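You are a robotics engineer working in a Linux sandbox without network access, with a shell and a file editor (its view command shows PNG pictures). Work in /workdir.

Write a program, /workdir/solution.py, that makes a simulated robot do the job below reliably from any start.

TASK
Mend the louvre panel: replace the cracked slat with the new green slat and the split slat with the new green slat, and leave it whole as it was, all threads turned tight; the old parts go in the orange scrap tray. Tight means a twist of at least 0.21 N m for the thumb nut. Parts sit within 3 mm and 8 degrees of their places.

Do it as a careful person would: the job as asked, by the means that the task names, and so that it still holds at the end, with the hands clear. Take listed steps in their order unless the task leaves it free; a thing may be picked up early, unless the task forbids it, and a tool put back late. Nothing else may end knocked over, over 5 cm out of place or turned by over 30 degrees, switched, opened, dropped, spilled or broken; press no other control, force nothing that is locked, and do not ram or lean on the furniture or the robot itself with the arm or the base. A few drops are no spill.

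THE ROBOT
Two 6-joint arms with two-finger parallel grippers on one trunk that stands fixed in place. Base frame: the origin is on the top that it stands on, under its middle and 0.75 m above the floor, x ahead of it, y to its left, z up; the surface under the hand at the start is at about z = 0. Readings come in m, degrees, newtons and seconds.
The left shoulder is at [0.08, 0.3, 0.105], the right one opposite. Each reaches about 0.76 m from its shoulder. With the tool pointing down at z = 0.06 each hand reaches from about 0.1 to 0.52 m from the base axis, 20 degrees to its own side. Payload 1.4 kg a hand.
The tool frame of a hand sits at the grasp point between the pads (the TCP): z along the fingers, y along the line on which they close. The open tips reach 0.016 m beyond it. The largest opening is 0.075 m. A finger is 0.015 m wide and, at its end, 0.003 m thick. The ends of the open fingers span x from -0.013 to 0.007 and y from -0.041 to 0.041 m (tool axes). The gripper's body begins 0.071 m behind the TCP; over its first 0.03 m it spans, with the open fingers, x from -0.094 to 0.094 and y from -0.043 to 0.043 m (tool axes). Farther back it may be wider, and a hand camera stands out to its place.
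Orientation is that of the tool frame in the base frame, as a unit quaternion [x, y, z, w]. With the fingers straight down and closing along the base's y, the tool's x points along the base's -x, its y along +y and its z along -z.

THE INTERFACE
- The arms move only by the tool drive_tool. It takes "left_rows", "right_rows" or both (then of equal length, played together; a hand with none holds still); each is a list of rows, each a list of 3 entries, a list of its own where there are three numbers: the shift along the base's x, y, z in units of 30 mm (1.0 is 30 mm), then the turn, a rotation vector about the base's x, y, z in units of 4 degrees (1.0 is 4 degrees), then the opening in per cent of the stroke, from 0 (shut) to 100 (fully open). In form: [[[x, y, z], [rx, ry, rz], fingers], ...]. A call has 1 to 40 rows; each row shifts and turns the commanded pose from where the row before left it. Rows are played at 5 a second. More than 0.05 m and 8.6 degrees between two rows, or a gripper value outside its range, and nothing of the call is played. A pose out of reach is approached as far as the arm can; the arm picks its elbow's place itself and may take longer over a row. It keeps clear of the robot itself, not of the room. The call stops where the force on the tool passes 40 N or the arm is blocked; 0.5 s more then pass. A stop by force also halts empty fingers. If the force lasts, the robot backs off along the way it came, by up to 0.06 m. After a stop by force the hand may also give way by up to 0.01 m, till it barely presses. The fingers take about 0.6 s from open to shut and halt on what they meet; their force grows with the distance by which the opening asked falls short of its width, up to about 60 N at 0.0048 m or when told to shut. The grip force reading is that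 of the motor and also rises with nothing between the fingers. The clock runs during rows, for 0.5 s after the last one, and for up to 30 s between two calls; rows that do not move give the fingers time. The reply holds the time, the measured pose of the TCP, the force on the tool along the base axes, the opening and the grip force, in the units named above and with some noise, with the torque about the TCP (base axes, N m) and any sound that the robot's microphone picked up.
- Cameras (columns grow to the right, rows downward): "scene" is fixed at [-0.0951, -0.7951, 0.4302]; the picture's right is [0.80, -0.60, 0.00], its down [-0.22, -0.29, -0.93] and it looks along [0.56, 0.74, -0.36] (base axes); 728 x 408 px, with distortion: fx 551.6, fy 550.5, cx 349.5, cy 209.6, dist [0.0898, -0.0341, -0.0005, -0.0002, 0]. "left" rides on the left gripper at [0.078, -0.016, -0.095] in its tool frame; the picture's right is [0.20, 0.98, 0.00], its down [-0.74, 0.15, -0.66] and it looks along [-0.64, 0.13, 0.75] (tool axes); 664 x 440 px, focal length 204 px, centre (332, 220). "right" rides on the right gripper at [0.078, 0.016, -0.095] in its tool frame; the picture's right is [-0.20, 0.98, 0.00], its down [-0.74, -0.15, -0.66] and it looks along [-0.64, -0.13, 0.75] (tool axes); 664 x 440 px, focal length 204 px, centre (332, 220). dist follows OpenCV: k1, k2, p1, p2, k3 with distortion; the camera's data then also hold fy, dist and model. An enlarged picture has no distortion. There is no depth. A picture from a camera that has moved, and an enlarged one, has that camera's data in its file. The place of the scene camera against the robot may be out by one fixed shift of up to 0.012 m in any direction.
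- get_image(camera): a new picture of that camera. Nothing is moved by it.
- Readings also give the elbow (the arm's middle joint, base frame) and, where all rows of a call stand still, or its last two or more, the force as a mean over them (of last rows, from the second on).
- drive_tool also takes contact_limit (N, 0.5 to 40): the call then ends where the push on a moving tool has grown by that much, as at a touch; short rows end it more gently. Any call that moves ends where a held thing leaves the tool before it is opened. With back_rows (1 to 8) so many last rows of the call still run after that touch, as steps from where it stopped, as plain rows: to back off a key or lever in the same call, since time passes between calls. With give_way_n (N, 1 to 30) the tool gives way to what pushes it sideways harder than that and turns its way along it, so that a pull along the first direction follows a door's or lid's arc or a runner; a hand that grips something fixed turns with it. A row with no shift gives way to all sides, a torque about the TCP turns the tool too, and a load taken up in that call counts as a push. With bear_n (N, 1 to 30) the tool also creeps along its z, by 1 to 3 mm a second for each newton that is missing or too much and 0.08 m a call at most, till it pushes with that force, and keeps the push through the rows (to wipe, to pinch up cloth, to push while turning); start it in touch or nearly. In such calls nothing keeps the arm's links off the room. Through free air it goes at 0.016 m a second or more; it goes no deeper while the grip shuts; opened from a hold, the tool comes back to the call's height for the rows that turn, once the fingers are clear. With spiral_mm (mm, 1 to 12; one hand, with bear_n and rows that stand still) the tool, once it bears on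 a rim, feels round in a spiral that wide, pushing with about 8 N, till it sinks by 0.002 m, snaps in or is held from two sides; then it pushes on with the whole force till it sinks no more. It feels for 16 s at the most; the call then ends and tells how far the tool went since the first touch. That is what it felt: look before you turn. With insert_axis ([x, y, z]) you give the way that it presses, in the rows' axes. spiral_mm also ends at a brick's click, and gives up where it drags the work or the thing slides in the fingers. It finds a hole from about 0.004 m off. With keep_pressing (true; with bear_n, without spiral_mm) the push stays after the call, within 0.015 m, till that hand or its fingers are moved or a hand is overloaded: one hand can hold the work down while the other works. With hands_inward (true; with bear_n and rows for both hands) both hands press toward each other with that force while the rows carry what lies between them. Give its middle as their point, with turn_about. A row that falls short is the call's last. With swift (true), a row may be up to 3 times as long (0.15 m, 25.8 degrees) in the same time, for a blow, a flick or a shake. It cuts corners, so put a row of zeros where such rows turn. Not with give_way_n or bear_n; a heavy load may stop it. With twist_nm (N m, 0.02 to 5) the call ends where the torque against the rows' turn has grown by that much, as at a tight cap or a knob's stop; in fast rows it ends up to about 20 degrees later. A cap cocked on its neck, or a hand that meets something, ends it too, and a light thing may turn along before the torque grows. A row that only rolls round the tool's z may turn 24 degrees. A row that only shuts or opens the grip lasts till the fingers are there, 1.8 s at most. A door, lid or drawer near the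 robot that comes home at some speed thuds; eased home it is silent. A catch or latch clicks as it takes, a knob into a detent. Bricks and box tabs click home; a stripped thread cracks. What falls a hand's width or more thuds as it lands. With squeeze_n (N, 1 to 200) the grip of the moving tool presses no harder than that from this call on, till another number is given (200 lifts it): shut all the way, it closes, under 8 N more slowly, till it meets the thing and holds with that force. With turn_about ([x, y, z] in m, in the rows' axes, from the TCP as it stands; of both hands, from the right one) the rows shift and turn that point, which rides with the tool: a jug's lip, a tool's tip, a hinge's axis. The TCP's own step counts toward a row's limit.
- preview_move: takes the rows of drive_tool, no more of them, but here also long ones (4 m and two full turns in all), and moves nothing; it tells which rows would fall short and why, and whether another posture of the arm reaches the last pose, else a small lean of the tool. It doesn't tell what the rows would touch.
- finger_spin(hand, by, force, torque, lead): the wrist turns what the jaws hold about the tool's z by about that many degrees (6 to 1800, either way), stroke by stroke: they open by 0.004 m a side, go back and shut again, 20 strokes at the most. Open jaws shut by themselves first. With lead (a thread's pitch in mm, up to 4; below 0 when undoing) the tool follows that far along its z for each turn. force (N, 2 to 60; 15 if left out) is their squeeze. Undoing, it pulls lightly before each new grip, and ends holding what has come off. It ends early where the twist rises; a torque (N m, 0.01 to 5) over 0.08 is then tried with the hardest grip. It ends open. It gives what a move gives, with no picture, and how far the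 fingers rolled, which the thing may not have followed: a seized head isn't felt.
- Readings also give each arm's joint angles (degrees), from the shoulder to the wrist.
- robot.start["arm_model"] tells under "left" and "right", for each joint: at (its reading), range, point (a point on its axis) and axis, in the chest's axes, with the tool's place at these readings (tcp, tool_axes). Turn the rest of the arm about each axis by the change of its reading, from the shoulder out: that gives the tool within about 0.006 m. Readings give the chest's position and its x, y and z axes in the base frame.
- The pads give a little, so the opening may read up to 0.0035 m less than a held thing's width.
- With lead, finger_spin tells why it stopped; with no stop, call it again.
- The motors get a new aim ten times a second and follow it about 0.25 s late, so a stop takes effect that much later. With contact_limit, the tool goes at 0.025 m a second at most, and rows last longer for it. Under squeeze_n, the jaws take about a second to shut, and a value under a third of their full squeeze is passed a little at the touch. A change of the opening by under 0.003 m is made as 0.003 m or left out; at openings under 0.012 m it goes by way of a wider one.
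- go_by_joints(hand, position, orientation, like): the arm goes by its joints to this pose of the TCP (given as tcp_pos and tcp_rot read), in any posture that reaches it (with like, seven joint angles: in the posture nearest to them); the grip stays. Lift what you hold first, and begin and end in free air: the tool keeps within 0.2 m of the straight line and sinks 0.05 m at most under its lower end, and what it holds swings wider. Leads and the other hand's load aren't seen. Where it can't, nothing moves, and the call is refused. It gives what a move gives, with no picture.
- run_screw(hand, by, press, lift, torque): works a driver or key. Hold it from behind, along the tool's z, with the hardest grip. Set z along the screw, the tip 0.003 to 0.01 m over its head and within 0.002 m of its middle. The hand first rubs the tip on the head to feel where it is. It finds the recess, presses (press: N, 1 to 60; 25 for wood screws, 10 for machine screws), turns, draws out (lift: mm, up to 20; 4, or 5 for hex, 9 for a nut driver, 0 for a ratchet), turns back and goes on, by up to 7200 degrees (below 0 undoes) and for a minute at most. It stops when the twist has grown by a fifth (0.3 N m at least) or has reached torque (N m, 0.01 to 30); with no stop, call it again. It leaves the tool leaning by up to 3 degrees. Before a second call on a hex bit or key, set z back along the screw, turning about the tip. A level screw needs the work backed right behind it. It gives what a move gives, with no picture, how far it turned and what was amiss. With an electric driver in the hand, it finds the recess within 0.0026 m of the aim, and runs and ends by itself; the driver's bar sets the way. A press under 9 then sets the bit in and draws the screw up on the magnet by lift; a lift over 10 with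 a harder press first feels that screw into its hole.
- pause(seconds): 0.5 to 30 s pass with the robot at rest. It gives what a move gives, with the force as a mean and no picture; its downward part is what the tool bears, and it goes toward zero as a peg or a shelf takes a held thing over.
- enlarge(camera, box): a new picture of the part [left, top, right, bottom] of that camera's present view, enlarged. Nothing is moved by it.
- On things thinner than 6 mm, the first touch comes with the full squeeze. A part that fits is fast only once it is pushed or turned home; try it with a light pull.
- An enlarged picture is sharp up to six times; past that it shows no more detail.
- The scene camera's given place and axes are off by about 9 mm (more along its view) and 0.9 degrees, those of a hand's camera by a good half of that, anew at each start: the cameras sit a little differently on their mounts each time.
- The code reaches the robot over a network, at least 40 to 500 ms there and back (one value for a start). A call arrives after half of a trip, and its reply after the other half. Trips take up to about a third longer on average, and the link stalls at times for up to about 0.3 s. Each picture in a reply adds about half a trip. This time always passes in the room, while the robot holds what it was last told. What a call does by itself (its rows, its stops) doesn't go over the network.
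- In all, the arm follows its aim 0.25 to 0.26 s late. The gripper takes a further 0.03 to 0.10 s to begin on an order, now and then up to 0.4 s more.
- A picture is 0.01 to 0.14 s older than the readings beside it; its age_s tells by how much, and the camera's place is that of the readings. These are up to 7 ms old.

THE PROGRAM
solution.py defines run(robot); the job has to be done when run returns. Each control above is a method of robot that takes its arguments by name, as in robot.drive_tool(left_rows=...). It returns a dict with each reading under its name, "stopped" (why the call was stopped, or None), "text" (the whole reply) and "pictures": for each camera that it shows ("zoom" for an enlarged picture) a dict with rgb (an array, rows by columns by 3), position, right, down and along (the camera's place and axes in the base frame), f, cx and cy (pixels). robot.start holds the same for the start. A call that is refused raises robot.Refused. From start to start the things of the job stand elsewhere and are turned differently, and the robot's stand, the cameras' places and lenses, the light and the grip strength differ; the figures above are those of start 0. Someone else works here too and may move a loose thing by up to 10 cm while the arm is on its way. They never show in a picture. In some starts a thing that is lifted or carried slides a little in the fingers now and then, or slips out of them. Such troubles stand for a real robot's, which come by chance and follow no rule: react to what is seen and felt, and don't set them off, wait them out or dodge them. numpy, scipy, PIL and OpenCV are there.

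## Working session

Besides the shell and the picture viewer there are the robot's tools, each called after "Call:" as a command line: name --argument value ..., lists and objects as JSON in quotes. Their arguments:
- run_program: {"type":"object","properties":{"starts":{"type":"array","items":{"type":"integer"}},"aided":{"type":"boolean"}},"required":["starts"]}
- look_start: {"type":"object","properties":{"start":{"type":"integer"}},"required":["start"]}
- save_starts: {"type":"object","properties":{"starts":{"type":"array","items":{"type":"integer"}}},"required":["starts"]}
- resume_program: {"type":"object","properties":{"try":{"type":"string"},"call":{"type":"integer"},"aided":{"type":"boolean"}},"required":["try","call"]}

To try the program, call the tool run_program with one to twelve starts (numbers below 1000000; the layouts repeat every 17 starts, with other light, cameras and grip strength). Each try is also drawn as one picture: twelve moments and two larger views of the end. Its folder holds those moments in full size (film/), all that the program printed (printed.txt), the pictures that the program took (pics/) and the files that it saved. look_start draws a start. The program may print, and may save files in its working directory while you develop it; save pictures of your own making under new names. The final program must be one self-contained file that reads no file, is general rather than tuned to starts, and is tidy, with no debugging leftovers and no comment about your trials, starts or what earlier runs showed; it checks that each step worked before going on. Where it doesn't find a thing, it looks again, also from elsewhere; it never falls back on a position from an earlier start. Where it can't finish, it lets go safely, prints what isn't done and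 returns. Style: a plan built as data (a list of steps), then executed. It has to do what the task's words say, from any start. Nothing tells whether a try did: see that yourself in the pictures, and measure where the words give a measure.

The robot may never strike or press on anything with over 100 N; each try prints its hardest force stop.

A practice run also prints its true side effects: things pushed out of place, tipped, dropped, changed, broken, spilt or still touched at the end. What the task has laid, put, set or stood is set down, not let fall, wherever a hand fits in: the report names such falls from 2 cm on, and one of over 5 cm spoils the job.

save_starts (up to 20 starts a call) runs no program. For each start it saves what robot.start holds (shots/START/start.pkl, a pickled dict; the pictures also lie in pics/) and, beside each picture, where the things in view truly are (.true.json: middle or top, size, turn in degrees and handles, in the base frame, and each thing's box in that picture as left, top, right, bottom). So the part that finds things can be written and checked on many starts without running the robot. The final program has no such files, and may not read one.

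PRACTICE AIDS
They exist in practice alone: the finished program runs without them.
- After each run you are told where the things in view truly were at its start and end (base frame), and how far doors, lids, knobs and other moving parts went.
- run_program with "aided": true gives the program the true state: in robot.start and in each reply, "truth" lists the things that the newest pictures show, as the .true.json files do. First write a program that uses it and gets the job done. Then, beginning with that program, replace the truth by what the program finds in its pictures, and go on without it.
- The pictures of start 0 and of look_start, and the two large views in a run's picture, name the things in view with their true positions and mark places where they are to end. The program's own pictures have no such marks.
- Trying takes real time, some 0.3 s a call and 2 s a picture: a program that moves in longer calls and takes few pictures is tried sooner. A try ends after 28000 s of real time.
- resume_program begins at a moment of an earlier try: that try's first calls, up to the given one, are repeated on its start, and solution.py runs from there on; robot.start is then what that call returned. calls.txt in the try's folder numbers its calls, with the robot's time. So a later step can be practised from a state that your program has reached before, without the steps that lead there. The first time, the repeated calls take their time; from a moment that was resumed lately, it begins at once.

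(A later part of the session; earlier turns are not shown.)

```bash
cd /workdir && cat src/e_room.py src/b_parts.py
```

```text
# ---------------------------------------------------------------- finding things

NEAR, FAR = -1, 1
FRAME, TRAY, REST = ("frame", 0), ("tray", 0), ("rest", 0)
NEW_SLATS = [("slat", "new 0"), ("slat", "new 1")]
SLOTS = [shift(0, y, REST_Z) for y in both(0.031)]
SEATS = {**{("nut", s): shift(s * STUD_X, 0, STRIP_TOP) for s in both(1)},
         **{("strip", s): flat(s * STUD_X, 0, 90, RAIL_TOP) for s in both(1)},
         **{("slat", i): shift(0, y, SLAT_Z) for i, y in enumerate(SLAT_Y)}}
SOLIDS = {"frame": frame_solids(), "tray": tray_solids(), "rest": rest_solids(),
          "nut": nut_solids(), "strip": strip_solids(), "slat": slat_solids()}
SEATED_SOLIDS = {**SOLIDS, "nut": plain_nut_solids()}
FOOTPRINTS = {"frame": (0.105, 0.15), "tray": (0.115, 0.075), "rest": (0.1, 0.065),
              "nut": (0.014, 0.014), "strip": (0.148, 0.0145), "slat": (0.086, 0.022)}

# How a thing shows from above: its colour, its pattern at some heights, and its pose over that pattern.
Look = namedtuple("Look", "tell patches heights yaws pose")
LOOKS = {
    "frame": Look(is_green, [(0.125, 0.17, -1), (0.105, 0.15, 1), (0.075, 0.124, 0)], [0.002, STRIP_TOP],
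                  range(-60, 61, 4), shift()),
    "tray": Look(is_orange, [(0.135, 0.095, -1), (0.115, 0.075, 1)], [0.002, 0.03], range(-88, 91, 2), shift()),
    "strip": Look(is_green, [(0.165, 0.026, -1), (0.148, 0.0145, 1)], [0.008], range(-90, 90, 3), shift()),
    "nut": Look(is_brass, [(0.021, 0.021, -1), (0.016, 0.016, 0), (0.011, 0.011, 1)], [0.014], [0], shift()),
    "slat": Look(is_green, [(0.1, 0.034, -1), (0.086, 0.022, 0), (0.073, 0.02, 1)], [0.009], range(-88, 91, 4),
                 shift(z=0.0075) @ turn(x=90 - SLAT_LEAN)),
    "racked slat": Look(is_green, [(0.1, 0.032, -1), (0.086, 0.022, 0), (0.073, 0.012, 1)], [REST_Z], range(-60, 61, 4),
                        shift(z=REST_Z)),
}

# How a loose part can lie: axes through its middle with z across its flat side, the turns about them that leave
# it the same, the attitudes that a fall leaves it in, the spread of a fall, and the tilt that still counts as flat.
Body = namedtuple("Body", "axes same attitudes spread flat")
BODIES = {
    "nut": Body(shift(z=0.0098), [turn(z=a + b) for a in (0, 90, 30, -30, 60, -60) for b in (0, 180)],
                [turn(), turn(x=180), turn(x=90), turn(x=-90), turn(y=90), turn(y=-90)], (18, 18, 18, 20, 20, 20), 18),
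    "strip": Body(shift(z=0.005), [turn(), turn(x=180), turn(z=180), turn(y=180)],
                  [turn(), turn(), turn(x=90)], (25, 22, 18, 12, 6, 12), 4),
    "slat": Body(turn(x=SLAT_LEAN - 90), [turn(), turn(x=180)],
                 [turn(), turn(x=55), turn(x=-55)], (18, 18, 18, 20, 6, 12), 20),
}
SURE, LIKELY, FAINT = 0.55, 0.35, 0.15
CELL = 0.004
TABLE = np.dstack([*np.mgrid[0.06:0.5:CELL, -0.56:0.56:CELL], np.zeros((110, 280))])
LOOKOUT, ELBOW_ROOM = 0.19, 0.09
LOOKS_ROUND = ((0, 0, 0.14), (-0.04, -0.07, 0.2), (0.04, 0.07, 0.2), (0, -0.16, 0.35), (0, 0.16, 0.35))


def settled(kind, pose):
    """The pose of a loose part, made flat if it is nearly so; a nut gets a level x axis."""
    body = BODIES[kind]
    T = pose @ body.axes
    if kind == "nut":
        across = np.cross(UP, T[:3, 2]) if body.flat < tilt(T) < 180 - body.flat else np.array([1.0, 0, 0])
        T = T @ turn(z=np.degrees(np.arctan2(across @ T[:3, 1], across @ T[:3, 0])))
    up = T[2, :3]
    nearest = np.sign(up) * (np.abs(up) == np.abs(up).max())
    if up @ nearest > np.cos(np.radians(body.flat)):
        T = T @ turn(*np.degrees(np.cross(nearest, up)))
    return T @ inv(body.axes)


def same_poses(kind, pose):
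    body = BODIES[kind]
    return [pose @ body.axes @ T @ inv(body.axes) for T in body.same]


def overhead(arm, x, y, z):
    """The hand pointing down over a place, or over the nearest one where it and its load keep clear of the arm."""
    shoulder_x, shoulder_y = arm.pivots[0, :2]
    load = np.linalg.norm(apply(arm.in_hand, corners(SOLIDS[arm.held[0]])), axis=1).max() if arm.held else 0
    room = ELBOW_ROOM + max(load, 0.07)
    nearest = max(0.17, shoulder_x + np.sqrt(max(room ** 2 - (y - shoulder_y) ** 2, 0)))
    poses = [flat(a, y, 0, z) @ DOWN for a in np.linspace(np.clip(x, nearest, 0.43), nearest, 8)]
    return next((pose for pose in poses if arm.reaches(pose)), poses[-1])


class Room:
    """What is known of the table: the poses of things, what sits in the frame, and where the top is bare."""

    def __init__(self, right, left):
        self.right, self.left = right, left
        self.pose = {}
        self.astray, self.last_found = {}, None
        self.seated = set(SEATS)
        self.bare = np.zeros(TABLE.shape[:2], bool)

    def solids(self, thing):
        parts = sorted(self.seated) if thing == FRAME else []
        return SOLIDS[thing[0]] + [solid for part in parts for solid in moved(SEATED_SOLIDS[part[0]], SEATS[part])]

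    def loads(self, without=None):
        """What the hands hold; for a part that is held out to be taken, the hand that holds it."""
        solids = []
        for arm in (self.right, self.left):
            if arm.held in self.pose:
                solids += moved(hand_solids(arm.opening), arm.tool)
            elif arm.held not in (None, without):
                solids += moved(SOLIDS[arm.held[0]], arm.tool @ arm.in_hand)
        return solids

    def scenery(self, without=None):
        return self.loads(without) + [solid for thing, pose in self.pose.items() if thing != without
                                      for solid in moved(self.solids(thing), pose)]

    def survey(self, arm, x, y, height=LOOKOUT):
        """Look down on a place from high up, and note where the table is bare."""
        arm.travel(overhead(arm, min(x - 0.08, 0.3), y, height), within=0.02)
        view = arm.look()
        colours, seen = view.colours(TABLE, self.scenery())
        self.bare[seen] = is_bare(colours[seen])
        return view

    def candidates(self, view, thing, look, around, reach, count=4):
        """Poses [(share, pose)] at which a thing may be seen, the best fitting first."""
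        known = [pose[:2, 3] for other, pose in self.pose.items() if other != thing and other[0] == thing[0]]
        fits = []
        for score, place in search(view, look, around, reach, self.loads(), count):
            if score > 0.3 and all(np.linalg.norm(place[:2, 3] - other) > 0.02 for other in known):
                spread = (12, 12, 12, 5, 5, 5) if thing == FRAME else (8, 8, 4, 12 if thing[0] == "slat" else 2, 2, 4)
                pose, share = fit([view], self.solids(thing), place @ look.pose, spread, self.scenery(thing), (12, 8, 4, 3, 1.5))
                fits.append((share, pose))
                if share > SURE:
                    break
        return sorted(fits, key=lambda found: -found[0])

    def find(self, arm, thing, around, look):
        """Look for a thing from above, first around a place and then from elsewhere."""
        self.pose.pop(thing, None)
        for dx, dy, reach in LOOKS_ROUND:
            view = self.survey(arm, around[0] + dx, around[1] + dy)
            for share, pose in self.candidates(view, thing, look, around, reach)[:1]:
                if share > LIKELY:
                    self.pose[thing] = pose
                    return
        raise Failed(f"a {thing[0]} is not to be seen")

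    def find_tray(self):
        """The tray is told by its colour, and from beside it, where a held slat does not hide it."""
        around = self.pose.get(TRAY, flat(0.3, 0.36))[:2, 3]
        for dx, dy, reach in LOOKS_ROUND * 2:
            view = self.survey(self.left, around[0] + dx + 0.03, max(around[1] + dy - 0.18, 0), 0.14)
            score, pose = search(view, LOOKS["tray"], around, reach, self.loads(), 1)[0]
            print("DEV tray %.2f" % score, fmt(pose))
            if score > 0.4:
                if np.linalg.norm(pose[:2, 3] - around) < 0.03:
                    self.pose[TRAY] = pose
                    return
                around = pose[:2, 3]
        raise Failed("the tray is not to be seen")

    def find_rest(self, around):
        """Find the new slats that are still on the rest, and the rest under them."""
        racked = [slat for slat in NEW_SLATS if REST not in self.pose or slat in self.pose]
        for thing in racked + [REST]:
            self.pose.pop(thing, None)
        for slat in racked:
            self.find(self.left, slat, around, LOOKS["racked slat"])
        for slat, pose in zip(racked, sorted((self.pose[slat] for slat in racked), key=lambda pose: pose[1, 3])):
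            self.pose[slat], self.pose[REST] = pose, level(pose @ inv(SLOTS[NEW_SLATS.index(slat)]))

    def sight(self, thing, views, enough=FAINT):
        """Bring a thing's pose up to date from close by; False if it is not where it was."""
        kind, before, others = thing[0], self.pose[thing], self.scenery(thing)
        spread = (5, 5, 3, 1, 1, 3)
        if kind == "slat":
            spread = (5, 5, 3, 4, 2, 3)
        elif kind in BODIES:
            before = settled(kind, before)
        else:
            before = level(before)
        pose, share = fit(views, self.solids(thing), before, spread, others)
        if share < SURE and len(views) > 1:
            sought = seek(views, SOLIDS[kind], LOOKS[kind].tell, [before], (8, 8, 6, 5, 3, 3), others)[:2]
            pose, share = max((pose, share), sought, key=lambda found: found[1])
        seen = share > SURE or (share > enough and distance(before, pose, lever=FOOTPRINTS[kind][0]) < 5 * MM)
        if seen:
            self.pose[thing] = pose
        return seen

    def arm_for(self, pose):
        return self.right if pose[1, 3] < 0.08 else self.left

    def places_to_search(self, kind, last):
        """Where a part was last, and then wherever its colour shows."""
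        yield level(last)
        x, y = last[:2, 3]
        for dx, dy, reach in LOOKS_ROUND:
            view = self.survey(self.arm_for(shift(x, y + dy)), x + dx, y + dy)
            for score, place in search(view, LOOKS[kind], (x, y), reach, self.scenery(), 2):
                if score > 0.25:
                    yield place

    def views_round(self, kind, place):
        """Three enlarged views of a place, with the things under it brought up to date."""
        arm, (x, y) = self.arm_for(place), place[:2, 3]
        half = np.add(FOOTPRINTS[kind], 0.045)
        window, wide, close = apply(place, [(a, b, 0.02) for a in both(half[0]) for b in both(half[1])]), [], []
        for dx, dy in ((-0.06, 0), (0, -0.05), (0, 0.05)):
            arm.travel(overhead(arm, x + dx, y + dy, 0.115), within=0.01)
            wide.append(arm.look())
            close.append(arm.zoom(window))
        for thing in (FRAME, REST, TRAY):
            if np.linalg.norm(self.pose[thing][:2, 3] - (x, y)) < 0.25:
                pose, share = fit(wide, self.solids(thing), level(self.pose[thing]), (5, 5, 3, 1, 1, 3), self.scenery(thing))
                if share > FAINT:
                    self.pose[thing] = pose
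        return close

    def locate(self, part):
        """Find a part that has gone astray, however it lies."""
        kind, body = part[0], BODIES[part[0]]
        solids = moved(SOLIDS[kind], inv(body.axes))
        found = []
        for place in self.places_to_search(kind, self.astray[part]):
            views = self.views_round(kind, place)
            guesses = [raised(place, 0.022) @ attitude for attitude in body.attitudes]
            pose, share, outline = seek(views, solids, LOOKS[kind].tell, guesses, body.spread, self.scenery())
            rests = overlap(apply(raised(pose, -0.007), edge_points(solids, 0.003)[0]), self.scenery()) > 0
            plain = outline > 0.018 and (share > FAINT or kind == "nut")
            if plain or (rests and outline * share > 0.003):
                found.append((outline, pose))
            if plain or len(found) > 1:
                break
        if not found:
            raise Failed(f"a {kind} is not to be seen")
        del self.astray[part]
        self.last_found = part
        self.pose[part] = min(same_poses(kind, max(found, key=lambda entry: entry[0])[1] @ inv(body.axes)), key=tilt)
        self.note_if_seated(part)

    def sits_in(self, seat, pose):
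        kind = seat[0]
        offs = [to_twist(inv(self.pose[FRAME] @ SEATS[seat]) @ T) for T in same_poses(kind, pose)]
        if kind == "nut":
            return np.linalg.norm(offs[0][:2]) < 3 * MM and offs[0][2] < 0.011 and tilt(pose) < 15
        ends = FOOTPRINTS[kind][0]
        slack = 2.5 * MM
        return any((np.abs(off) < (3.5 * MM, slack, slack, 0.15, slack / ends, slack / ends)).all() for off in offs)

    def note_if_seated(self, part):
        for seat in set(SEATS) - self.seated:
            if seat[0] == part[0] and self.sits_in(seat, self.pose[part]):
                self.seated.add(seat)
                del self.pose[part]
                return

    def free_spots(self, footprint, wish, room):
        """Level poses at which a footprint has bare table around it, those with room and near a wished one first."""
        free = self.bare.copy()
        for thing, pose in self.pose.items():
            free &= (np.abs(apply(inv(level(pose)), TABLE)[..., :2]) > FOOTPRINTS[thing[0]]).any(-1)
        clearance = cv2.distanceTransform(np.uint8(free), cv2.DIST_L2, 5) * CELL
        radius = int(np.hypot(*footprint) / CELL) + 1
        cells = np.dstack([*np.mgrid[-radius:radius + 1, -radius:radius + 1] * CELL, np.zeros((2 * radius + 1,) * 2)])
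        away = np.linalg.norm(TABLE[..., :2] - wish[:2, 3], axis=-1)
        yaws, scores = heading(wish) + np.array([0, -8, 8, -16, 16]), []
        for yaw in yaws:
            covered = (np.abs(apply(turn(z=-yaw), cells)[..., :2]) <= footprint).all(-1)
            least = cv2.erode(clearance, np.uint8(covered), borderValue=0)
            scores.append(np.where(least > 0, np.minimum(least, room) - 0.08 * away - 1e-4 * abs(yaw - yaws[0]), -1))
        scores = np.array(scores)
        while scores.max() > -1:
            k, i, j = np.unravel_index(scores.argmax(), scores.shape)
            yield flat(*TABLE[i, j, :2], yaws[k])
            scores[:, np.linalg.norm(TABLE - TABLE[i, j], axis=-1) < 0.015] = -1
# ---------------------------------------------------------------- the parts
# Frame axes: x along the slats, y along the strips, z up from the table, origin between the studs.

STUD_X, STUD_TOP = 0.090, 0.049
RAIL_TOP, STRIP_TOP = 0.027, 0.037
DOWEL_Y = 0.130
SLAT_Y = [0.04 * (i - 2.5) for i in range(6)]
SLAT_Z, SLAT_LEAN = 0.021, 40.0
TRAY_FLOOR, REST_Z = 0.004, 0.030


def both(a):
    return -a, a


def frame_solids():
    notches = [-0.15] + [y + side for y in SLAT_Y for side in both(0.0078)] + [0.15]
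    solids = []
    for s in both(1):
        solids += [box((s * 0.0872, s * 0.105), both(0.15), (0, RAIL_TOP)),
                   box((s * 0.075, s * 0.0873), both(0.15), (0, 0.015)),
                   box(both(0.0748), (s * 0.124, s * 0.15), (0, 0.0366)),
                   cylinder(s * STUD_X, 0, 0.003, (RAIL_TOP, STUD_TOP - MM))]
        solids += [box((s * 0.075, s * 0.0873), tooth, (0.014, RAIL_TOP)) for tooth in zip(notches[::2], notches[1::2])]
        solids += [cylinder(s * STUD_X, y, 0.0028, (RAIL_TOP, 0.0342)) for y in both(DOWEL_Y)]
    return solids


def bar(half_x, half_y, corner, z):
    """A green bar along z with its long edges taken off by the steps in corner."""
    half = [(half_x - dx, half_y - dy) for dx, dy in corner]
    half += [(-x, y) for x, y in half[::-1]]
    return prism(np.r_[half, np.negative(half)], z, GREEN, smooth=True)


def slat_solids():
    plate = bar(0.022, 0.003, [(0, 0.0018), (0.0005, 0.0005), (0.0018, 0)], both(0.073))
    tenons = [bar(0.006, 0.006, [(0, 0.0011), (0.0011, 0)], (s * 0.071, s * 0.0861)) for s in both(1)]
    return moved([plate], turn(x=SLAT_LEAN) @ turn(y=90)) + moved(tenons, turn(y=90))


def strip_solids():
    holes = [cylinder(x, 0, 0.0037, (0.009, 0.01001), HOLE) for x in (-DOWEL_Y, 0, DOWEL_Y)]
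    return [box(both(0.148), both(0.0145), (0, 0.01))] + holes


def nut_solids():
    return [cylinder(0, 0, 0.014, (0.0056, 0.0134), sides=24), cylinder(0, 0, 0.0133, (0.013, 0.014), LID, sides=24),
            cylinder(0, 0, 0.0074, (0, 0.0057), sides=16), cylinder(0, 0, 0.0034, (0.013, 0.01401), HOLE)]


def plain_nut_solids():
    return [cylinder(0, 0, 0.014, (0.0056, 0.014)), cylinder(0, 0, 0.0074, (0, 0.0057), sides=8)]


def tray_solids():
    walls = [box((s * 0.112, s * 0.115), both(0.075), (0, 0.03), ORANGE) for s in both(1)]
    walls += [box(both(0.115), (s * 0.072, s * 0.075), (0, 0.03), ORANGE) for s in both(1)]
    return walls + [box(both(0.114), both(0.074), (0, TRAY_FLOOR), ORANGE)]


def rest_solids():
    bars = [box((s * 0.077, s * 0.087), both(0.049), (0, 0.024), PLAIN) for s in both(1)]
    return bars + [box(both(0.1), both(0.065), (0, 0.006), PLAIN)]


def hand_solids(opening):
    """Slightly oversized fingers and palm in the tool frame."""
    sections = [((-0.011, 0.0085), 0.0035, 0.0168), ((-0.085, 0.010), 0.0235, -0.060), ((-0.085, 0.010), 0.0235, -0.08)]
    fingers = [hull([(x, s * (opening / 2 + y), z) for xs, thick, z in sections for x in xs for y in (-0.0008, thick)])
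               for s in both(1)]
    return fingers + [hull([(x, y, z) for x in (-0.094, 0.011) for y in both(0.045) for z in (-0.065, -0.2)])]


def hand_points(opening):
    """Points all over the fingers, the gripper's body and the camera, in the tool frame."""
    bulk = [box(both(0.094), both(0.043), (-0.071, -0.11)), box((0.06, 0.1), both(0.04), (-0.08, -0.125))]
    u = np.array([0, 0.03, 0.08, 0.15, 0.3, 0.5])[:, None, None, None]
    return np.vstack([(u * s.corners + (1 - u) * s.corners[:, None]).reshape(-1, 3) for s in hand_solids(opening)[:2] + bulk])


def corners(solids):
    return np.vstack([solid.corners for solid in solids])
```

```bash
cd /workdir && cat src/a_geom.py src/c_vision.py
```

```text
import copy
from collections import namedtuple
from contextlib import suppress
from itertools import islice

import cv2
import numpy as np
from scipy.optimize import least_squares
from scipy.spatial import ConvexHull
from scipy.spatial.transform import Rotation

MM = 0.001


class Failed(Exception):
    """A step could not be done."""


# ---------------------------------------------------------------- rigid motions (4 x 4 matrices)

def from_twist(v):
    """The motion for a shift and a rotation vector, or a stack of motions for rows of them."""
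    v = np.array(v, float)
    T = np.tile(np.eye(4), v.shape[:-1] + (1, 1))
    T[..., :3, :3] = Rotation.from_rotvec(v[..., 3:].copy()).as_matrix()
    T[..., :3, 3] = v[..., :3]
    return T


def to_twist(T):
    return np.r_[T[:3, 3], Rotation.from_matrix(T[:3, :3]).as_rotvec()]


def shift(x=0.0, y=0.0, z=0.0):
    return from_twist([x, y, z, 0, 0, 0])


def turn(x=0.0, y=0.0, z=0.0):
    """Rotation by a rotation vector in degrees."""
    return from_twist(np.r_[0, 0, 0, np.radians([x, y, z])])


def inv(T):
    out = np.eye(4)
    out[:3, :3] = T[:3, :3].T
    out[:3, 3] = -T[:3, :3].T @ T[:3, 3]
    return out


def apply(T, points):
    return np.asarray(points, float) @ T[:3, :3].T + T[:3, 3]


def gap(A, B):
    """Shift and rotation vector, along the base axes, that lead from pose A to pose B."""
    return np.r_[B[:3, 3] - A[:3, 3], Rotation.from_matrix(B[:3, :3] @ A[:3, :3].T).as_rotvec()]


def distance(A, B, lever=0.12):
    """The larger of the shift between two poses and what their turn does at the end of a lever."""
    step = gap(A, B)
    return max(np.linalg.norm(step[:3]), lever * np.linalg.norm(step[3:]))


def heading(T):
    return np.degrees(np.arctan2(T[1, 0], T[0, 0]))


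def tilt(T):
    return np.degrees(np.arccos(np.clip(T[2, 2], -1, 1)))


def flat(x, y, yaw=0.0, z=0.0):
    return shift(x, y, z) @ turn(z=yaw)


def level(T, z=0.0):
    return flat(T[0, 3], T[1, 3], heading(T), z)


def raised(T, height):
    return shift(z=height) @ T


def at_height(T, z):
    return raised(T, z - T[2, 3])


DOWN = turn(y=180)
UP = np.array([0.0, 0.0, 1.0])


def lean(tool):
    """How far a tool is from pointing straight down."""
    return 180 - tilt(tool)


# ---------------------------------------------------------------- convex solids

PLAIN, GREEN, ORANGE, BRASS, LID, HOLE, HAND = range(7)
GREENNESS = np.array([-0.25, 0.45, -0.45, -0.25, -0.12, np.nan, np.nan])


class Solid:
    """A convex solid: corners, face planes, and edges as (corner, corner, face, face, smooth)."""

    def __init__(self, corners, normals, offsets, edges, colour):
        self.corners, self.normals, self.offsets = corners, normals, offsets
        self.edges, self.colour = edges, colour

    def moved(self, T):
        out = copy.copy(self)
        out.corners = apply(T, self.corners)
        out.normals = self.normals @ T[:3, :3].T
        out.offsets = self.offsets + out.normals @ T[:3, 3]
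        return out


def moved(solids, T):
    return [s.moved(T) for s in solids]


def prism(outline, z, colour, smooth=False):
    """An anticlockwise outline drawn out between the heights z."""
    outline = np.array(outline, float)
    n = len(outline)
    corners = np.vstack([np.c_[outline, np.full(n, h)] for h in sorted(z)])
    along = np.roll(outline, -1, 0) - outline
    sides = np.c_[along[:, 1], -along[:, 0], np.zeros(n)] / np.linalg.norm(along, axis=1)[:, None]
    normals = np.vstack([sides, [0, 0, -1], [0, 0, 1]])
    offsets = (normals * corners[[*range(n), 0, n]]).sum(1)
    edges = []
    for i in range(n):
        j = (i + 1) % n
        edges += [(i, j, i, n, False), (n + i, n + j, i, n + 1, False), (j, n + j, i, j, smooth)]
    return Solid(corners, normals, offsets, edges, colour)


def box(x, y, z, colour=GREEN):
    (x0, x1), (y0, y1) = sorted(x), sorted(y)
    return prism([(x0, y0), (x1, y0), (x1, y1), (x0, y1)], z, colour)


def cylinder(x, y, radius, z, colour=BRASS, sides=12):
    a = np.arange(sides) * 2 * np.pi / sides
    radius = radius * 2 / (1 + np.cos(np.pi / sides))
    return prism(np.c_[x + radius * np.cos(a), y + radius * np.sin(a)], z, colour, smooth=True)


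def hull(points, colour=HAND):
    points = np.array(points, float)
    planes = np.unique(ConvexHull(points).equations.round(9), axis=0)
    return Solid(points, planes[:, :3], -planes[:, 3], [], colour)


def cast(solids, eye, rays):
    """For each ray: the depth of the first solid it meets, its index (or -1) and the normal there."""
    depth = np.full(len(rays), 9.0)
    index = np.full(len(rays), -1)
    normal = np.zeros((len(rays), 3))
    for k, solid in enumerate(solids):
        slope = rays @ solid.normals.T
        slope[np.abs(slope) < 1e-12] = 1e-12
        t = (solid.offsets - solid.normals @ eye) / slope
        entries = np.where(slope < 0, t, -1)
        enter, leave = entries.max(1), np.where(slope > 0, t, 9).min(1)
        hit = (0 < enter) & (enter < leave) & (enter < depth)
        depth[hit], index[hit], normal[hit] = enter[hit], k, solid.normals[entries[hit].argmax(1)]
    return depth, index, normal


def overlap(points, solids):
    """How deep the deepest of some points lies in the table or in one of the solids."""
    low = points[points[:, 2] < max([0] + [s.corners[:, 2].max() for s in solids])]
    return max([-points[:, 2].min()] + [(s.offsets - low @ s.normals.T).min(1).max(initial=-1) for s in solids])


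def edge_points(solids, spacing):
    """Points along the edges of solids, each with its direction, its two faces' normals and its edge's smoothness."""
    found = []
    for solid in solids:
        for a, b, f, g, smooth in solid.edges:
            start, along = solid.corners[a], solid.corners[b] - solid.corners[a]
            n = max(1, round(np.linalg.norm(along) / spacing))
            found += [(start + (i + 0.5) / n * along, along / n, solid.normals[f], solid.normals[g], smooth) for i in range(n)]
    return [np.array(column) for column in zip(*found)]


# ---------------------------------------------------------------- pictures

class View:
    """A picture of a hand camera, with the readings of its arm."""

    def __init__(self, picture, arm):
        self.arm = arm
        self.image = cv2.GaussianBlur(np.asarray(picture["rgb"], np.float32), (0, 0), 0.7)
        self.size = np.array(self.image.shape[1::-1])
        self.f, self.centre = picture["f"], np.array([picture["cx"], picture["cy"]])
        self.read = camera_pose(picture) @ inv(arm.given_mount)
        self.joints, self.opening = arm.joints, arm.opening

    @property
    def tool(self):
        return self.arm.true_pose(self.read, self.joints)

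    @property
    def camera(self):
        return self.tool @ self.arm.mount

    def pixels(self, local):
        """Pixels of points that are given in the camera's frame."""
        return local[..., :2] / np.maximum(local[..., 2:], 1e-4) * self.f + self.centre

    def rays(self, pixels):
        return np.c_[(pixels - self.centre) / self.f, np.ones(len(pixels))]

    def inside(self, local, margin=4):
        pixels = self.pixels(local)
        return (local[:, 2] > 0.02) & (pixels > margin).all(1) & (pixels < self.size - margin).all(1)

    def sample(self, pixels):
        grid = np.float32(pixels - 0.5)
        return cv2.remap(self.image, grid, None, cv2.INTER_LINEAR, borderMode=cv2.BORDER_REPLICATE)

    def hand(self):
        return moved(hand_solids(self.opening), self.tool)

    def colours(self, points, screens=()):
        """The colours at a grid of points in the room, and which of them are in sight."""
        camera = self.camera
        local = apply(inv(camera), points)
        seen = self.inside(local.reshape(-1, 3))
        rays = points.reshape(-1, 3)[seen] - camera[:3, 3]
        seen[seen] = cast(self.hand() + list(screens), camera[:3, 3], rays)[0] > 0.995
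        return self.sample(self.pixels(local)), seen.reshape(points.shape[:-1])


def camera_pose(picture):
    T = shift(*picture["position"])
    T[:3, :3] = Rotation.from_matrix(np.c_[picture["right"], picture["down"], picture["along"]]).as_matrix()
    return T


def greenness(rgb):
    return (rgb[..., 1] - rgb[..., 0]) / (rgb[..., 1] + rgb[..., 0] + 20)


def hue(rgb):
    red, green, blue = np.moveaxis(rgb, -1, 0)
    return np.degrees(np.arctan2(np.sqrt(3) * (green - blue), 2 * red - green - blue))


def table_like(rgb):
    """How far the hue lies from that of the table (degrees), and whether the colour is as full as the table's."""
    fullness = (rgb[..., 0] - rgb[..., 2]) / (rgb[..., 0] + 10)
    wood = (fullness > 0.35) & (np.abs(hue(rgb) - 35) < 12)
    if not wood.any():
        return hue(rgb), wood
    return hue(rgb) - np.median(hue(rgb)[wood]), fullness > 0.5 * np.median(fullness[wood])


def is_bare(rgb):
    off, full = table_like(rgb)
    return full & (np.abs(off) < 10)


def is_green(rgb):
    return np.clip(greenness(rgb) / 0.1, -1, 1)


def is_orange(rgb):
    off, full = table_like(rgb)
    return np.where(full & (off < -10) & (rgb[..., 0] > 60), 1.0, np.minimum(is_green(rgb), 0))


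def is_brass(rgb):
    off, full = table_like(rgb)
    return np.where(full & (off < 30), np.clip(off / 5 - 1, -1, 1), -1.0)


# ---------------------------------------------------------------- coarse search in a view from above

def search(view, look, around, reach, screens, count, cell=0.003):
    """The best places [(score, pose)] of a flat pattern that shows at each of some heights.

    tell(colours) is +1 on the thing's colour and -1 elsewhere. The pattern is a list of
    (half length in x, half length in y, expected value), each painted over the one before.
    """
    tell, patches, heights, yaws = look[:4]
    radius = int(np.hypot(*patches[0][:2]) / cell) + 1
    steps = np.arange(-int(reach / cell) - radius, int(reach / cell) + radius + 1) * cell
    x, y = np.meshgrid(around[0] + steps, around[1] + steps, indexing="ij")
    layers = [view.colours(np.dstack([x, y, np.full_like(x, height)]), screens) for height in heights]
    plan = np.float32(np.min([tell(colours) * seen for colours, seen in layers], 0))
    u, v = np.mgrid[-radius:radius + 1, -radius:radius + 1] * cell
    scores = []
    for yaw in np.radians(yaws):
        a, b = u * np.cos(yaw) + v * np.sin(yaw), v * np.cos(yaw) - u * np.sin(yaw)
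        pattern = np.zeros(u.shape, np.float32)
        for half_x, half_y, value in patches:
            pattern[(np.abs(a) <= half_x) & (np.abs(b) <= half_y)] = value
        for side in (pattern > 0, pattern < 0):
            pattern[side] /= 2 * side.sum()
        scores.append(cv2.matchTemplate(plan, pattern, cv2.TM_CCORR))
    best, best_yaw = np.max(scores, 0), np.argmax(scores, 0)
    x, y = x[radius:-radius, radius:-radius], y[radius:-radius, radius:-radius]
    found = []
    for _ in range(count):
        k = np.unravel_index(best.argmax(), best.shape)
        found.append((float(best[k]), flat(x[k], y[k], yaws[best_yaw[k]])))
        best[np.hypot(x - x[k], y - y[k]) < 0.03] = -1
    return found


# ---------------------------------------------------------------- fitting a model to the edges in pictures

def model_edges(view, solids, others, pose):
    """Points on the visible edges of a model, their pixels and normals, and the step in greenness across them."""
    to_camera = inv(view.camera) @ pose
    eye = inv(to_camera)[:3, 3]
    points, tangents, owners = [], [], []
    for k, solid in enumerate(solids):
        faces_eye = solid.normals @ eye > solid.offsets
        for a, b, f, g, smooth in solid.edges:
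            if faces_eye[f] != faces_eye[g] or (faces_eye[f] and not smooth):
                start, along = solid.corners[a], solid.corners[b] - solid.corners[a]
                length = np.linalg.norm(along) / np.linalg.norm(start + along / 2 - eye) * view.f
                n = int(np.clip(round(length / 5), 1, 150))
                points.append(start + (np.arange(n)[:, None] + 0.5) / n * along)
                tangents += [along] * n
                owners += [k] * n
    points, tangents, owners = np.vstack([np.zeros((0, 3))] + points), np.reshape(tangents, (-1, 3)), np.array(owners)
    keep = view.inside(apply(to_camera, points))
    points, tangents, owners = points[keep], tangents[keep] @ to_camera[:3, :3].T, owners[keep]
    local = apply(to_camera, points)
    pixels = view.pixels(local)
    along = tangents[:, :2] * local[:, 2:] - local[:, :2] * tangents[:, 2:]
    normals = along[:, ::-1] * [1, -1] / (np.linalg.norm(along, axis=1)[:, None] + 1e-12)

    scene = solids + moved(view.hand() + list(others), inv(pose))
    colours = np.array([s.colour for s in scene] + [PLAIN])
    (depth_a, hit_a, face_a), (depth_b, hit_b, face_b) = [
        cast(scene, eye, view.rays(pixels + 0.8 * s * normals) @ to_camera[:3, :3]) for s in both(1)]
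    slack = 1.5 * MM + 4 * local[:, 2] / view.f
    keep = ((hit_a == owners) | (hit_b == owners)) & (np.minimum(depth_a, depth_b) > local[:, 2] - slack)
    keep &= (colours[hit_a] != HAND) & (colours[hit_b] != HAND)
    keep &= (np.abs(depth_a - depth_b) > slack) | ((face_a * face_b).sum(1) < 0.85) | (colours[hit_a] != colours[hit_b])
    green_step = np.nan_to_num(GREENNESS[colours[hit_b]] - GREENNESS[colours[hit_a]])
    return points[keep], pixels[keep], normals[keep], green_step[keep]


def picture_edges(view, pixels, normals, green_step, reach):
    """Offsets and strengths of the three clearest edges across each model edge point."""
    steps = np.arange(-reach - 1.5, reach + 1.51, 0.5)
    across = pixels[:, None] + steps[None, :, None] * normals[:, None]
    along = (normals[:, ::-1] * [-1, 1])[:, None]
    profile = np.mean([view.sample(across + a * along) for a in (-1.5, 0, 1.5)], 0)
    slope = np.linalg.norm(profile[:, 2:] - profile[:, :-2], axis=2)
    before, here, after = slope[:, :-2], slope[:, 1:-1], slope[:, 2:]
    peak = (here > before) & (here >= after)
    offsets = steps[2:-2] + peak * 0.25 * (after - before) / (np.abs(2 * here - before - after) + 1e-6)
    contrast = here / np.sqrt(profile[:, 2:-2].mean(2) + 10)
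    green = np.pad(greenness(profile), ((0, 0), (2, 2)), mode="edge")
    agrees = np.clip((green[:, 8:] - green[:, :-8]) / (0.3 * green_step[:, None] + 1e-9), 0, 1)
    strength = peak * np.clip((contrast - 0.2) / 0.8, 0, 1) * np.where(green_step[:, None] != 0, agrees, 0.6)
    order = np.argsort(-strength - 1e-4 * here * peak, axis=1)[:, :3]
    return np.take_along_axis(offsets, order, 1), np.take_along_axis(strength, order, 1)


def fit(views, solids, guess, spread, others=(), reaches=(6, 3, 1.5)):
    """The pose of a model that fits the views, and the share of its edges that is found there.

    The share is that of the worst supported direction of motion, so it is low for a half match.
    spread: how far the pose may lie from the guess, along and about its own axes (mm, degrees).
    reaches: how far edges are looked for in each round (mm).
    """
    prior = np.diag(np.r_[np.array(spread[:3]) * MM, np.radians(spread[3:])] ** -2.0)
    pose, share = guess, 0.0
    for reach_mm in reaches:
        measured = []
        for view in views:
            points, pixels, normals, green_step = model_edges(view, solids, others, pose)
            keep = (green_step != 0) | (reach_mm < 5) | (np.count_nonzero(green_step) < 30)
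            if keep.sum() >= 8:
                points, pixels, normals, green_step = points[keep], pixels[keep], normals[keep], green_step[keep]
                to_camera = inv(view.camera)
                reach = max(2.5, round(reach_mm * MM * view.f / np.median(apply(to_camera @ pose, points)[:, 2])))
                telling = (green_step != 0) | (np.count_nonzero(green_step) < 30)
                measured.append((view, to_camera, reach, points, pixels, normals, telling,
                                 *picture_edges(view, pixels, normals, green_step, reach)))
        if sum(len(entry[3]) for entry in measured) < 20:
            return pose, 0.0
        for narrowing in np.geomspace(0.7, 0.15, 6):
            H, b = prior.copy(), -prior @ to_twist(inv(guess) @ pose)
            expected, found = prior.copy(), prior.copy()
            for view, to_camera, reach, points, pixels, normals, telling, offsets, strengths in measured:
                sigma = max(reach * narrowing, 0.6)
                local = apply(to_camera @ pose, points)
                misses = offsets - ((view.pixels(local) - pixels) * normals).sum(1)[:, None]
                weights = strengths / (1 + (misses / sigma) ** 2) ** 2
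                pick = np.arange(len(points)), weights.argmax(1)
                pull = np.c_[normals, -(normals * local[:, :2]).sum(1) / local[:, 2]] * view.f / local[:, 2:]
                pull = pull @ (to_camera @ pose)[:3, :3]
                J = np.c_[pull, np.cross(points, pull)]
                weight = weights[pick] / max(sigma, 1.5) ** 2
                H += J.T @ (J * weight[:, None])
                b += J.T @ (weight * misses[pick])
                near = np.abs(misses[pick]) < np.maximum(1.5, MM * view.f / local[:, 2])
                near &= telling & (strengths[pick] > 0.1)
                expected += J[telling].T @ J[telling]
                found += J[near].T @ J[near]
            pose = pose @ from_twist(np.linalg.solve(H, b))
        share = float(np.linalg.eigvals(np.linalg.solve(expected, found)).real.min())
    return pose, share


# ---------------------------------------------------------------- wide search in all six freedoms

DIRECTIONS = 8


def edge_distances(view, tell, known):
    """For each direction and pixel: how far it is to an edge beside a thing's colour that known solids do not explain."""
    blur = 0.5 + view.f / 800
    root = cv2.GaussianBlur(np.sqrt(view.image + 25), (0, 0), blur)
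    slopes = np.array([cv2.Sobel(root, cv2.CV_32F, *order) for order in ((1, 0), (0, 1))]) * 100 * blur
    dx, dy = np.take_along_axis(slopes, (slopes ** 2).sum(0).argmax(2)[None, ..., None], 3)[..., 0]
    least = max(50, 3.5 * np.percentile(np.hypot(dx, dy), 40))
    edges = cv2.Canny(np.int16(dx), np.int16(dy), least, 1.8 * least, L2gradient=True) > 0
    coloured = (tell(view.image) > 0) & (view.image.max(2) > 30)
    edges &= cv2.dilate(np.uint8(coloured), np.ones((2 * round(view.f / 70) + 1,) * 2)) > 0
    _, pixels, normals, _ = model_edges(view, list(known), (), np.eye(4))
    maps = []
    for direction in np.arange(DIRECTIONS) * np.pi / DIRECTIONS:
        along, limit = np.array([-np.sin(direction), np.cos(direction)]), np.sin(np.pi / DIRECTIONS)
        blank = np.uint8(~edges | (np.abs(dx * along[0] + dy * along[1]) > limit * np.hypot(dx, dy)))
        strokes = pixels[np.abs(normals @ along) < 1.5 * limit][:, None] + np.outer(both(4), along)
        cv2.polylines(blank, list(np.int32(strokes)), False, 1, max(5, round(view.f / 90)))
        maps.append(cv2.distanceTransform(blank, cv2.DIST_L2, 3))
    return np.array(maps)


def edge_match(views, maps, model, poses, slack):
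    """For a stack of poses: the share of a model's outline that lies within about slack of edges in the views."""
    points, tangents, first, second, smooth = model
    matched, total = 0, 1e-9
    for view, distances in zip(views, maps):
        to_camera = inv(view.camera) @ poses
        R, t = np.float32(to_camera[:, :3, :3]), np.float32(to_camera[:, :3, 3:])
        eye = -(R * t).sum(1)
        faces = [eye @ normals.T > (normals * points).sum(1) for normals in (first, second)]
        (x, y, z), (dx, dy, dz) = np.swapaxes(R @ np.float32(points.T) + t, 0, 1), np.swapaxes(R @ np.float32(tangents.T), 0, 1)
        z = np.maximum(z, 0.02)
        du, dv = dx - x / z * dz, dy - y / z * dz
        length = np.hypot(du, dv) * ((faces[0] != faces[1]) | (faces[0] & ~smooth))
        u, v = [np.clip(a / z * view.f + c, 0, n - 1).astype(int) for a, c, n in zip((x, y), view.centre, view.size)]
        k = np.round(np.arctan2(-du, dv) / np.pi * DIRECTIONS).astype(int) % DIRECTIONS
        near = 1 / (1 + (distances[k, v, u] * z / (view.f * slack)) ** 2)
        inside = (0 < u) & (u < view.size[0] - 1) & (0 < v) & (v < view.size[1] - 1)
        matched, total = matched + (length * np.where(inside, near, 0.25)).sum(1), total + length.sum(1)
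    return matched / total


def support(views, maps, solids, pose, others):
    """How much of a model's visible outline lies on edges in the views, less a third of all of it."""
    total = 0.0
    for view, distances in zip(views, maps):
        points, pixels, normals, _ = model_edges(view, solids, others, pose)
        scale = apply(inv(view.camera) @ pose, points)[:, 2] / view.f
        k = np.round(np.arctan2(normals[:, 1], normals[:, 0]) / np.pi * DIRECTIONS).astype(int) % DIRECTIONS
        miss = distances[k, np.int32(pixels[:, 1]), np.int32(pixels[:, 0])] / np.maximum(1.5, 0.6 * MM / scale)
        total += (scale * (1 / (1 + miss ** 2) - 1 / 3)).sum()
    return total


def seek(views, solids, tell, guesses, spread, others):
    """The pose of a model, anywhere near one of some guesses, with its share as in fit and its support.

    spread: how far it may lie from a guess, along and about the model's own axes (mm, degrees).
    """
    random = np.random.default_rng(0)
    maps = [edge_distances(view, tell, others) for view in views]
    model = edge_points(solids, 0.008)
    size = np.ptp(model[0], axis=0)
    wide = np.r_[np.array(spread[:3]) * MM, np.radians(spread[3:])]
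    narrow = np.minimum(wide, np.r_[np.maximum(size / 30, 2 * MM), 6 * MM / (size.sum() - size)])

    def match(poses, slack):
        parts = np.array_split(poses.reshape(-1, 4, 4), poses.size // 8000 + 1)
        return np.concatenate([edge_match(views, maps, model, part, slack) for part in parts]).reshape(poses.shape[:-2])

    fits = [(guesses[0], 0.0, 0.0)]
    for guess in guesses:
        poses = guess @ from_twist(random.normal(size=(6000, 6)) * wide)
        poses = poses[np.argsort(-match(poses, 4 * MM))[:32]]
        for scale in np.geomspace(2, 0.3, 24):
            steps = random.normal(size=(20, 6)) * narrow * scale * (random.random((20, 6)) < 0.5)
            tries = poses[:, None] @ from_twist(np.r_[np.zeros((1, 6)), steps])
            scores = match(tries, 2 * MM * scale ** 0.7)
            poses = tries[np.arange(len(tries)), scores.argmax(1)]
        tried = []
        for pose in poses[np.argsort(-scores.max(1))]:
            fresh = len(tried) < 3 and all(distance(pose, other, 0.03) > 4 * MM for other in tried)
            if fresh and overlap(apply(pose, model[0]), others) < 8 * MM:
                tried.append(pose)
                pose, share = fit(views, solids, pose, np.minimum(spread, 8), others, (3, 1.5, 1.5))
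                if overlap(apply(pose, model[0]), others) < 5 * MM:
                    fits.append((pose, share, support(views, maps, solids, pose, others)))
    print("DEV seek", [v.n for v in views], [("%.3f %.2f" % (m, s), fmt(p)) for p, s, m in sorted(fits, key=lambda entry: -entry[2])[:3]])
    return max(fits, key=lambda entry: entry[2])
```

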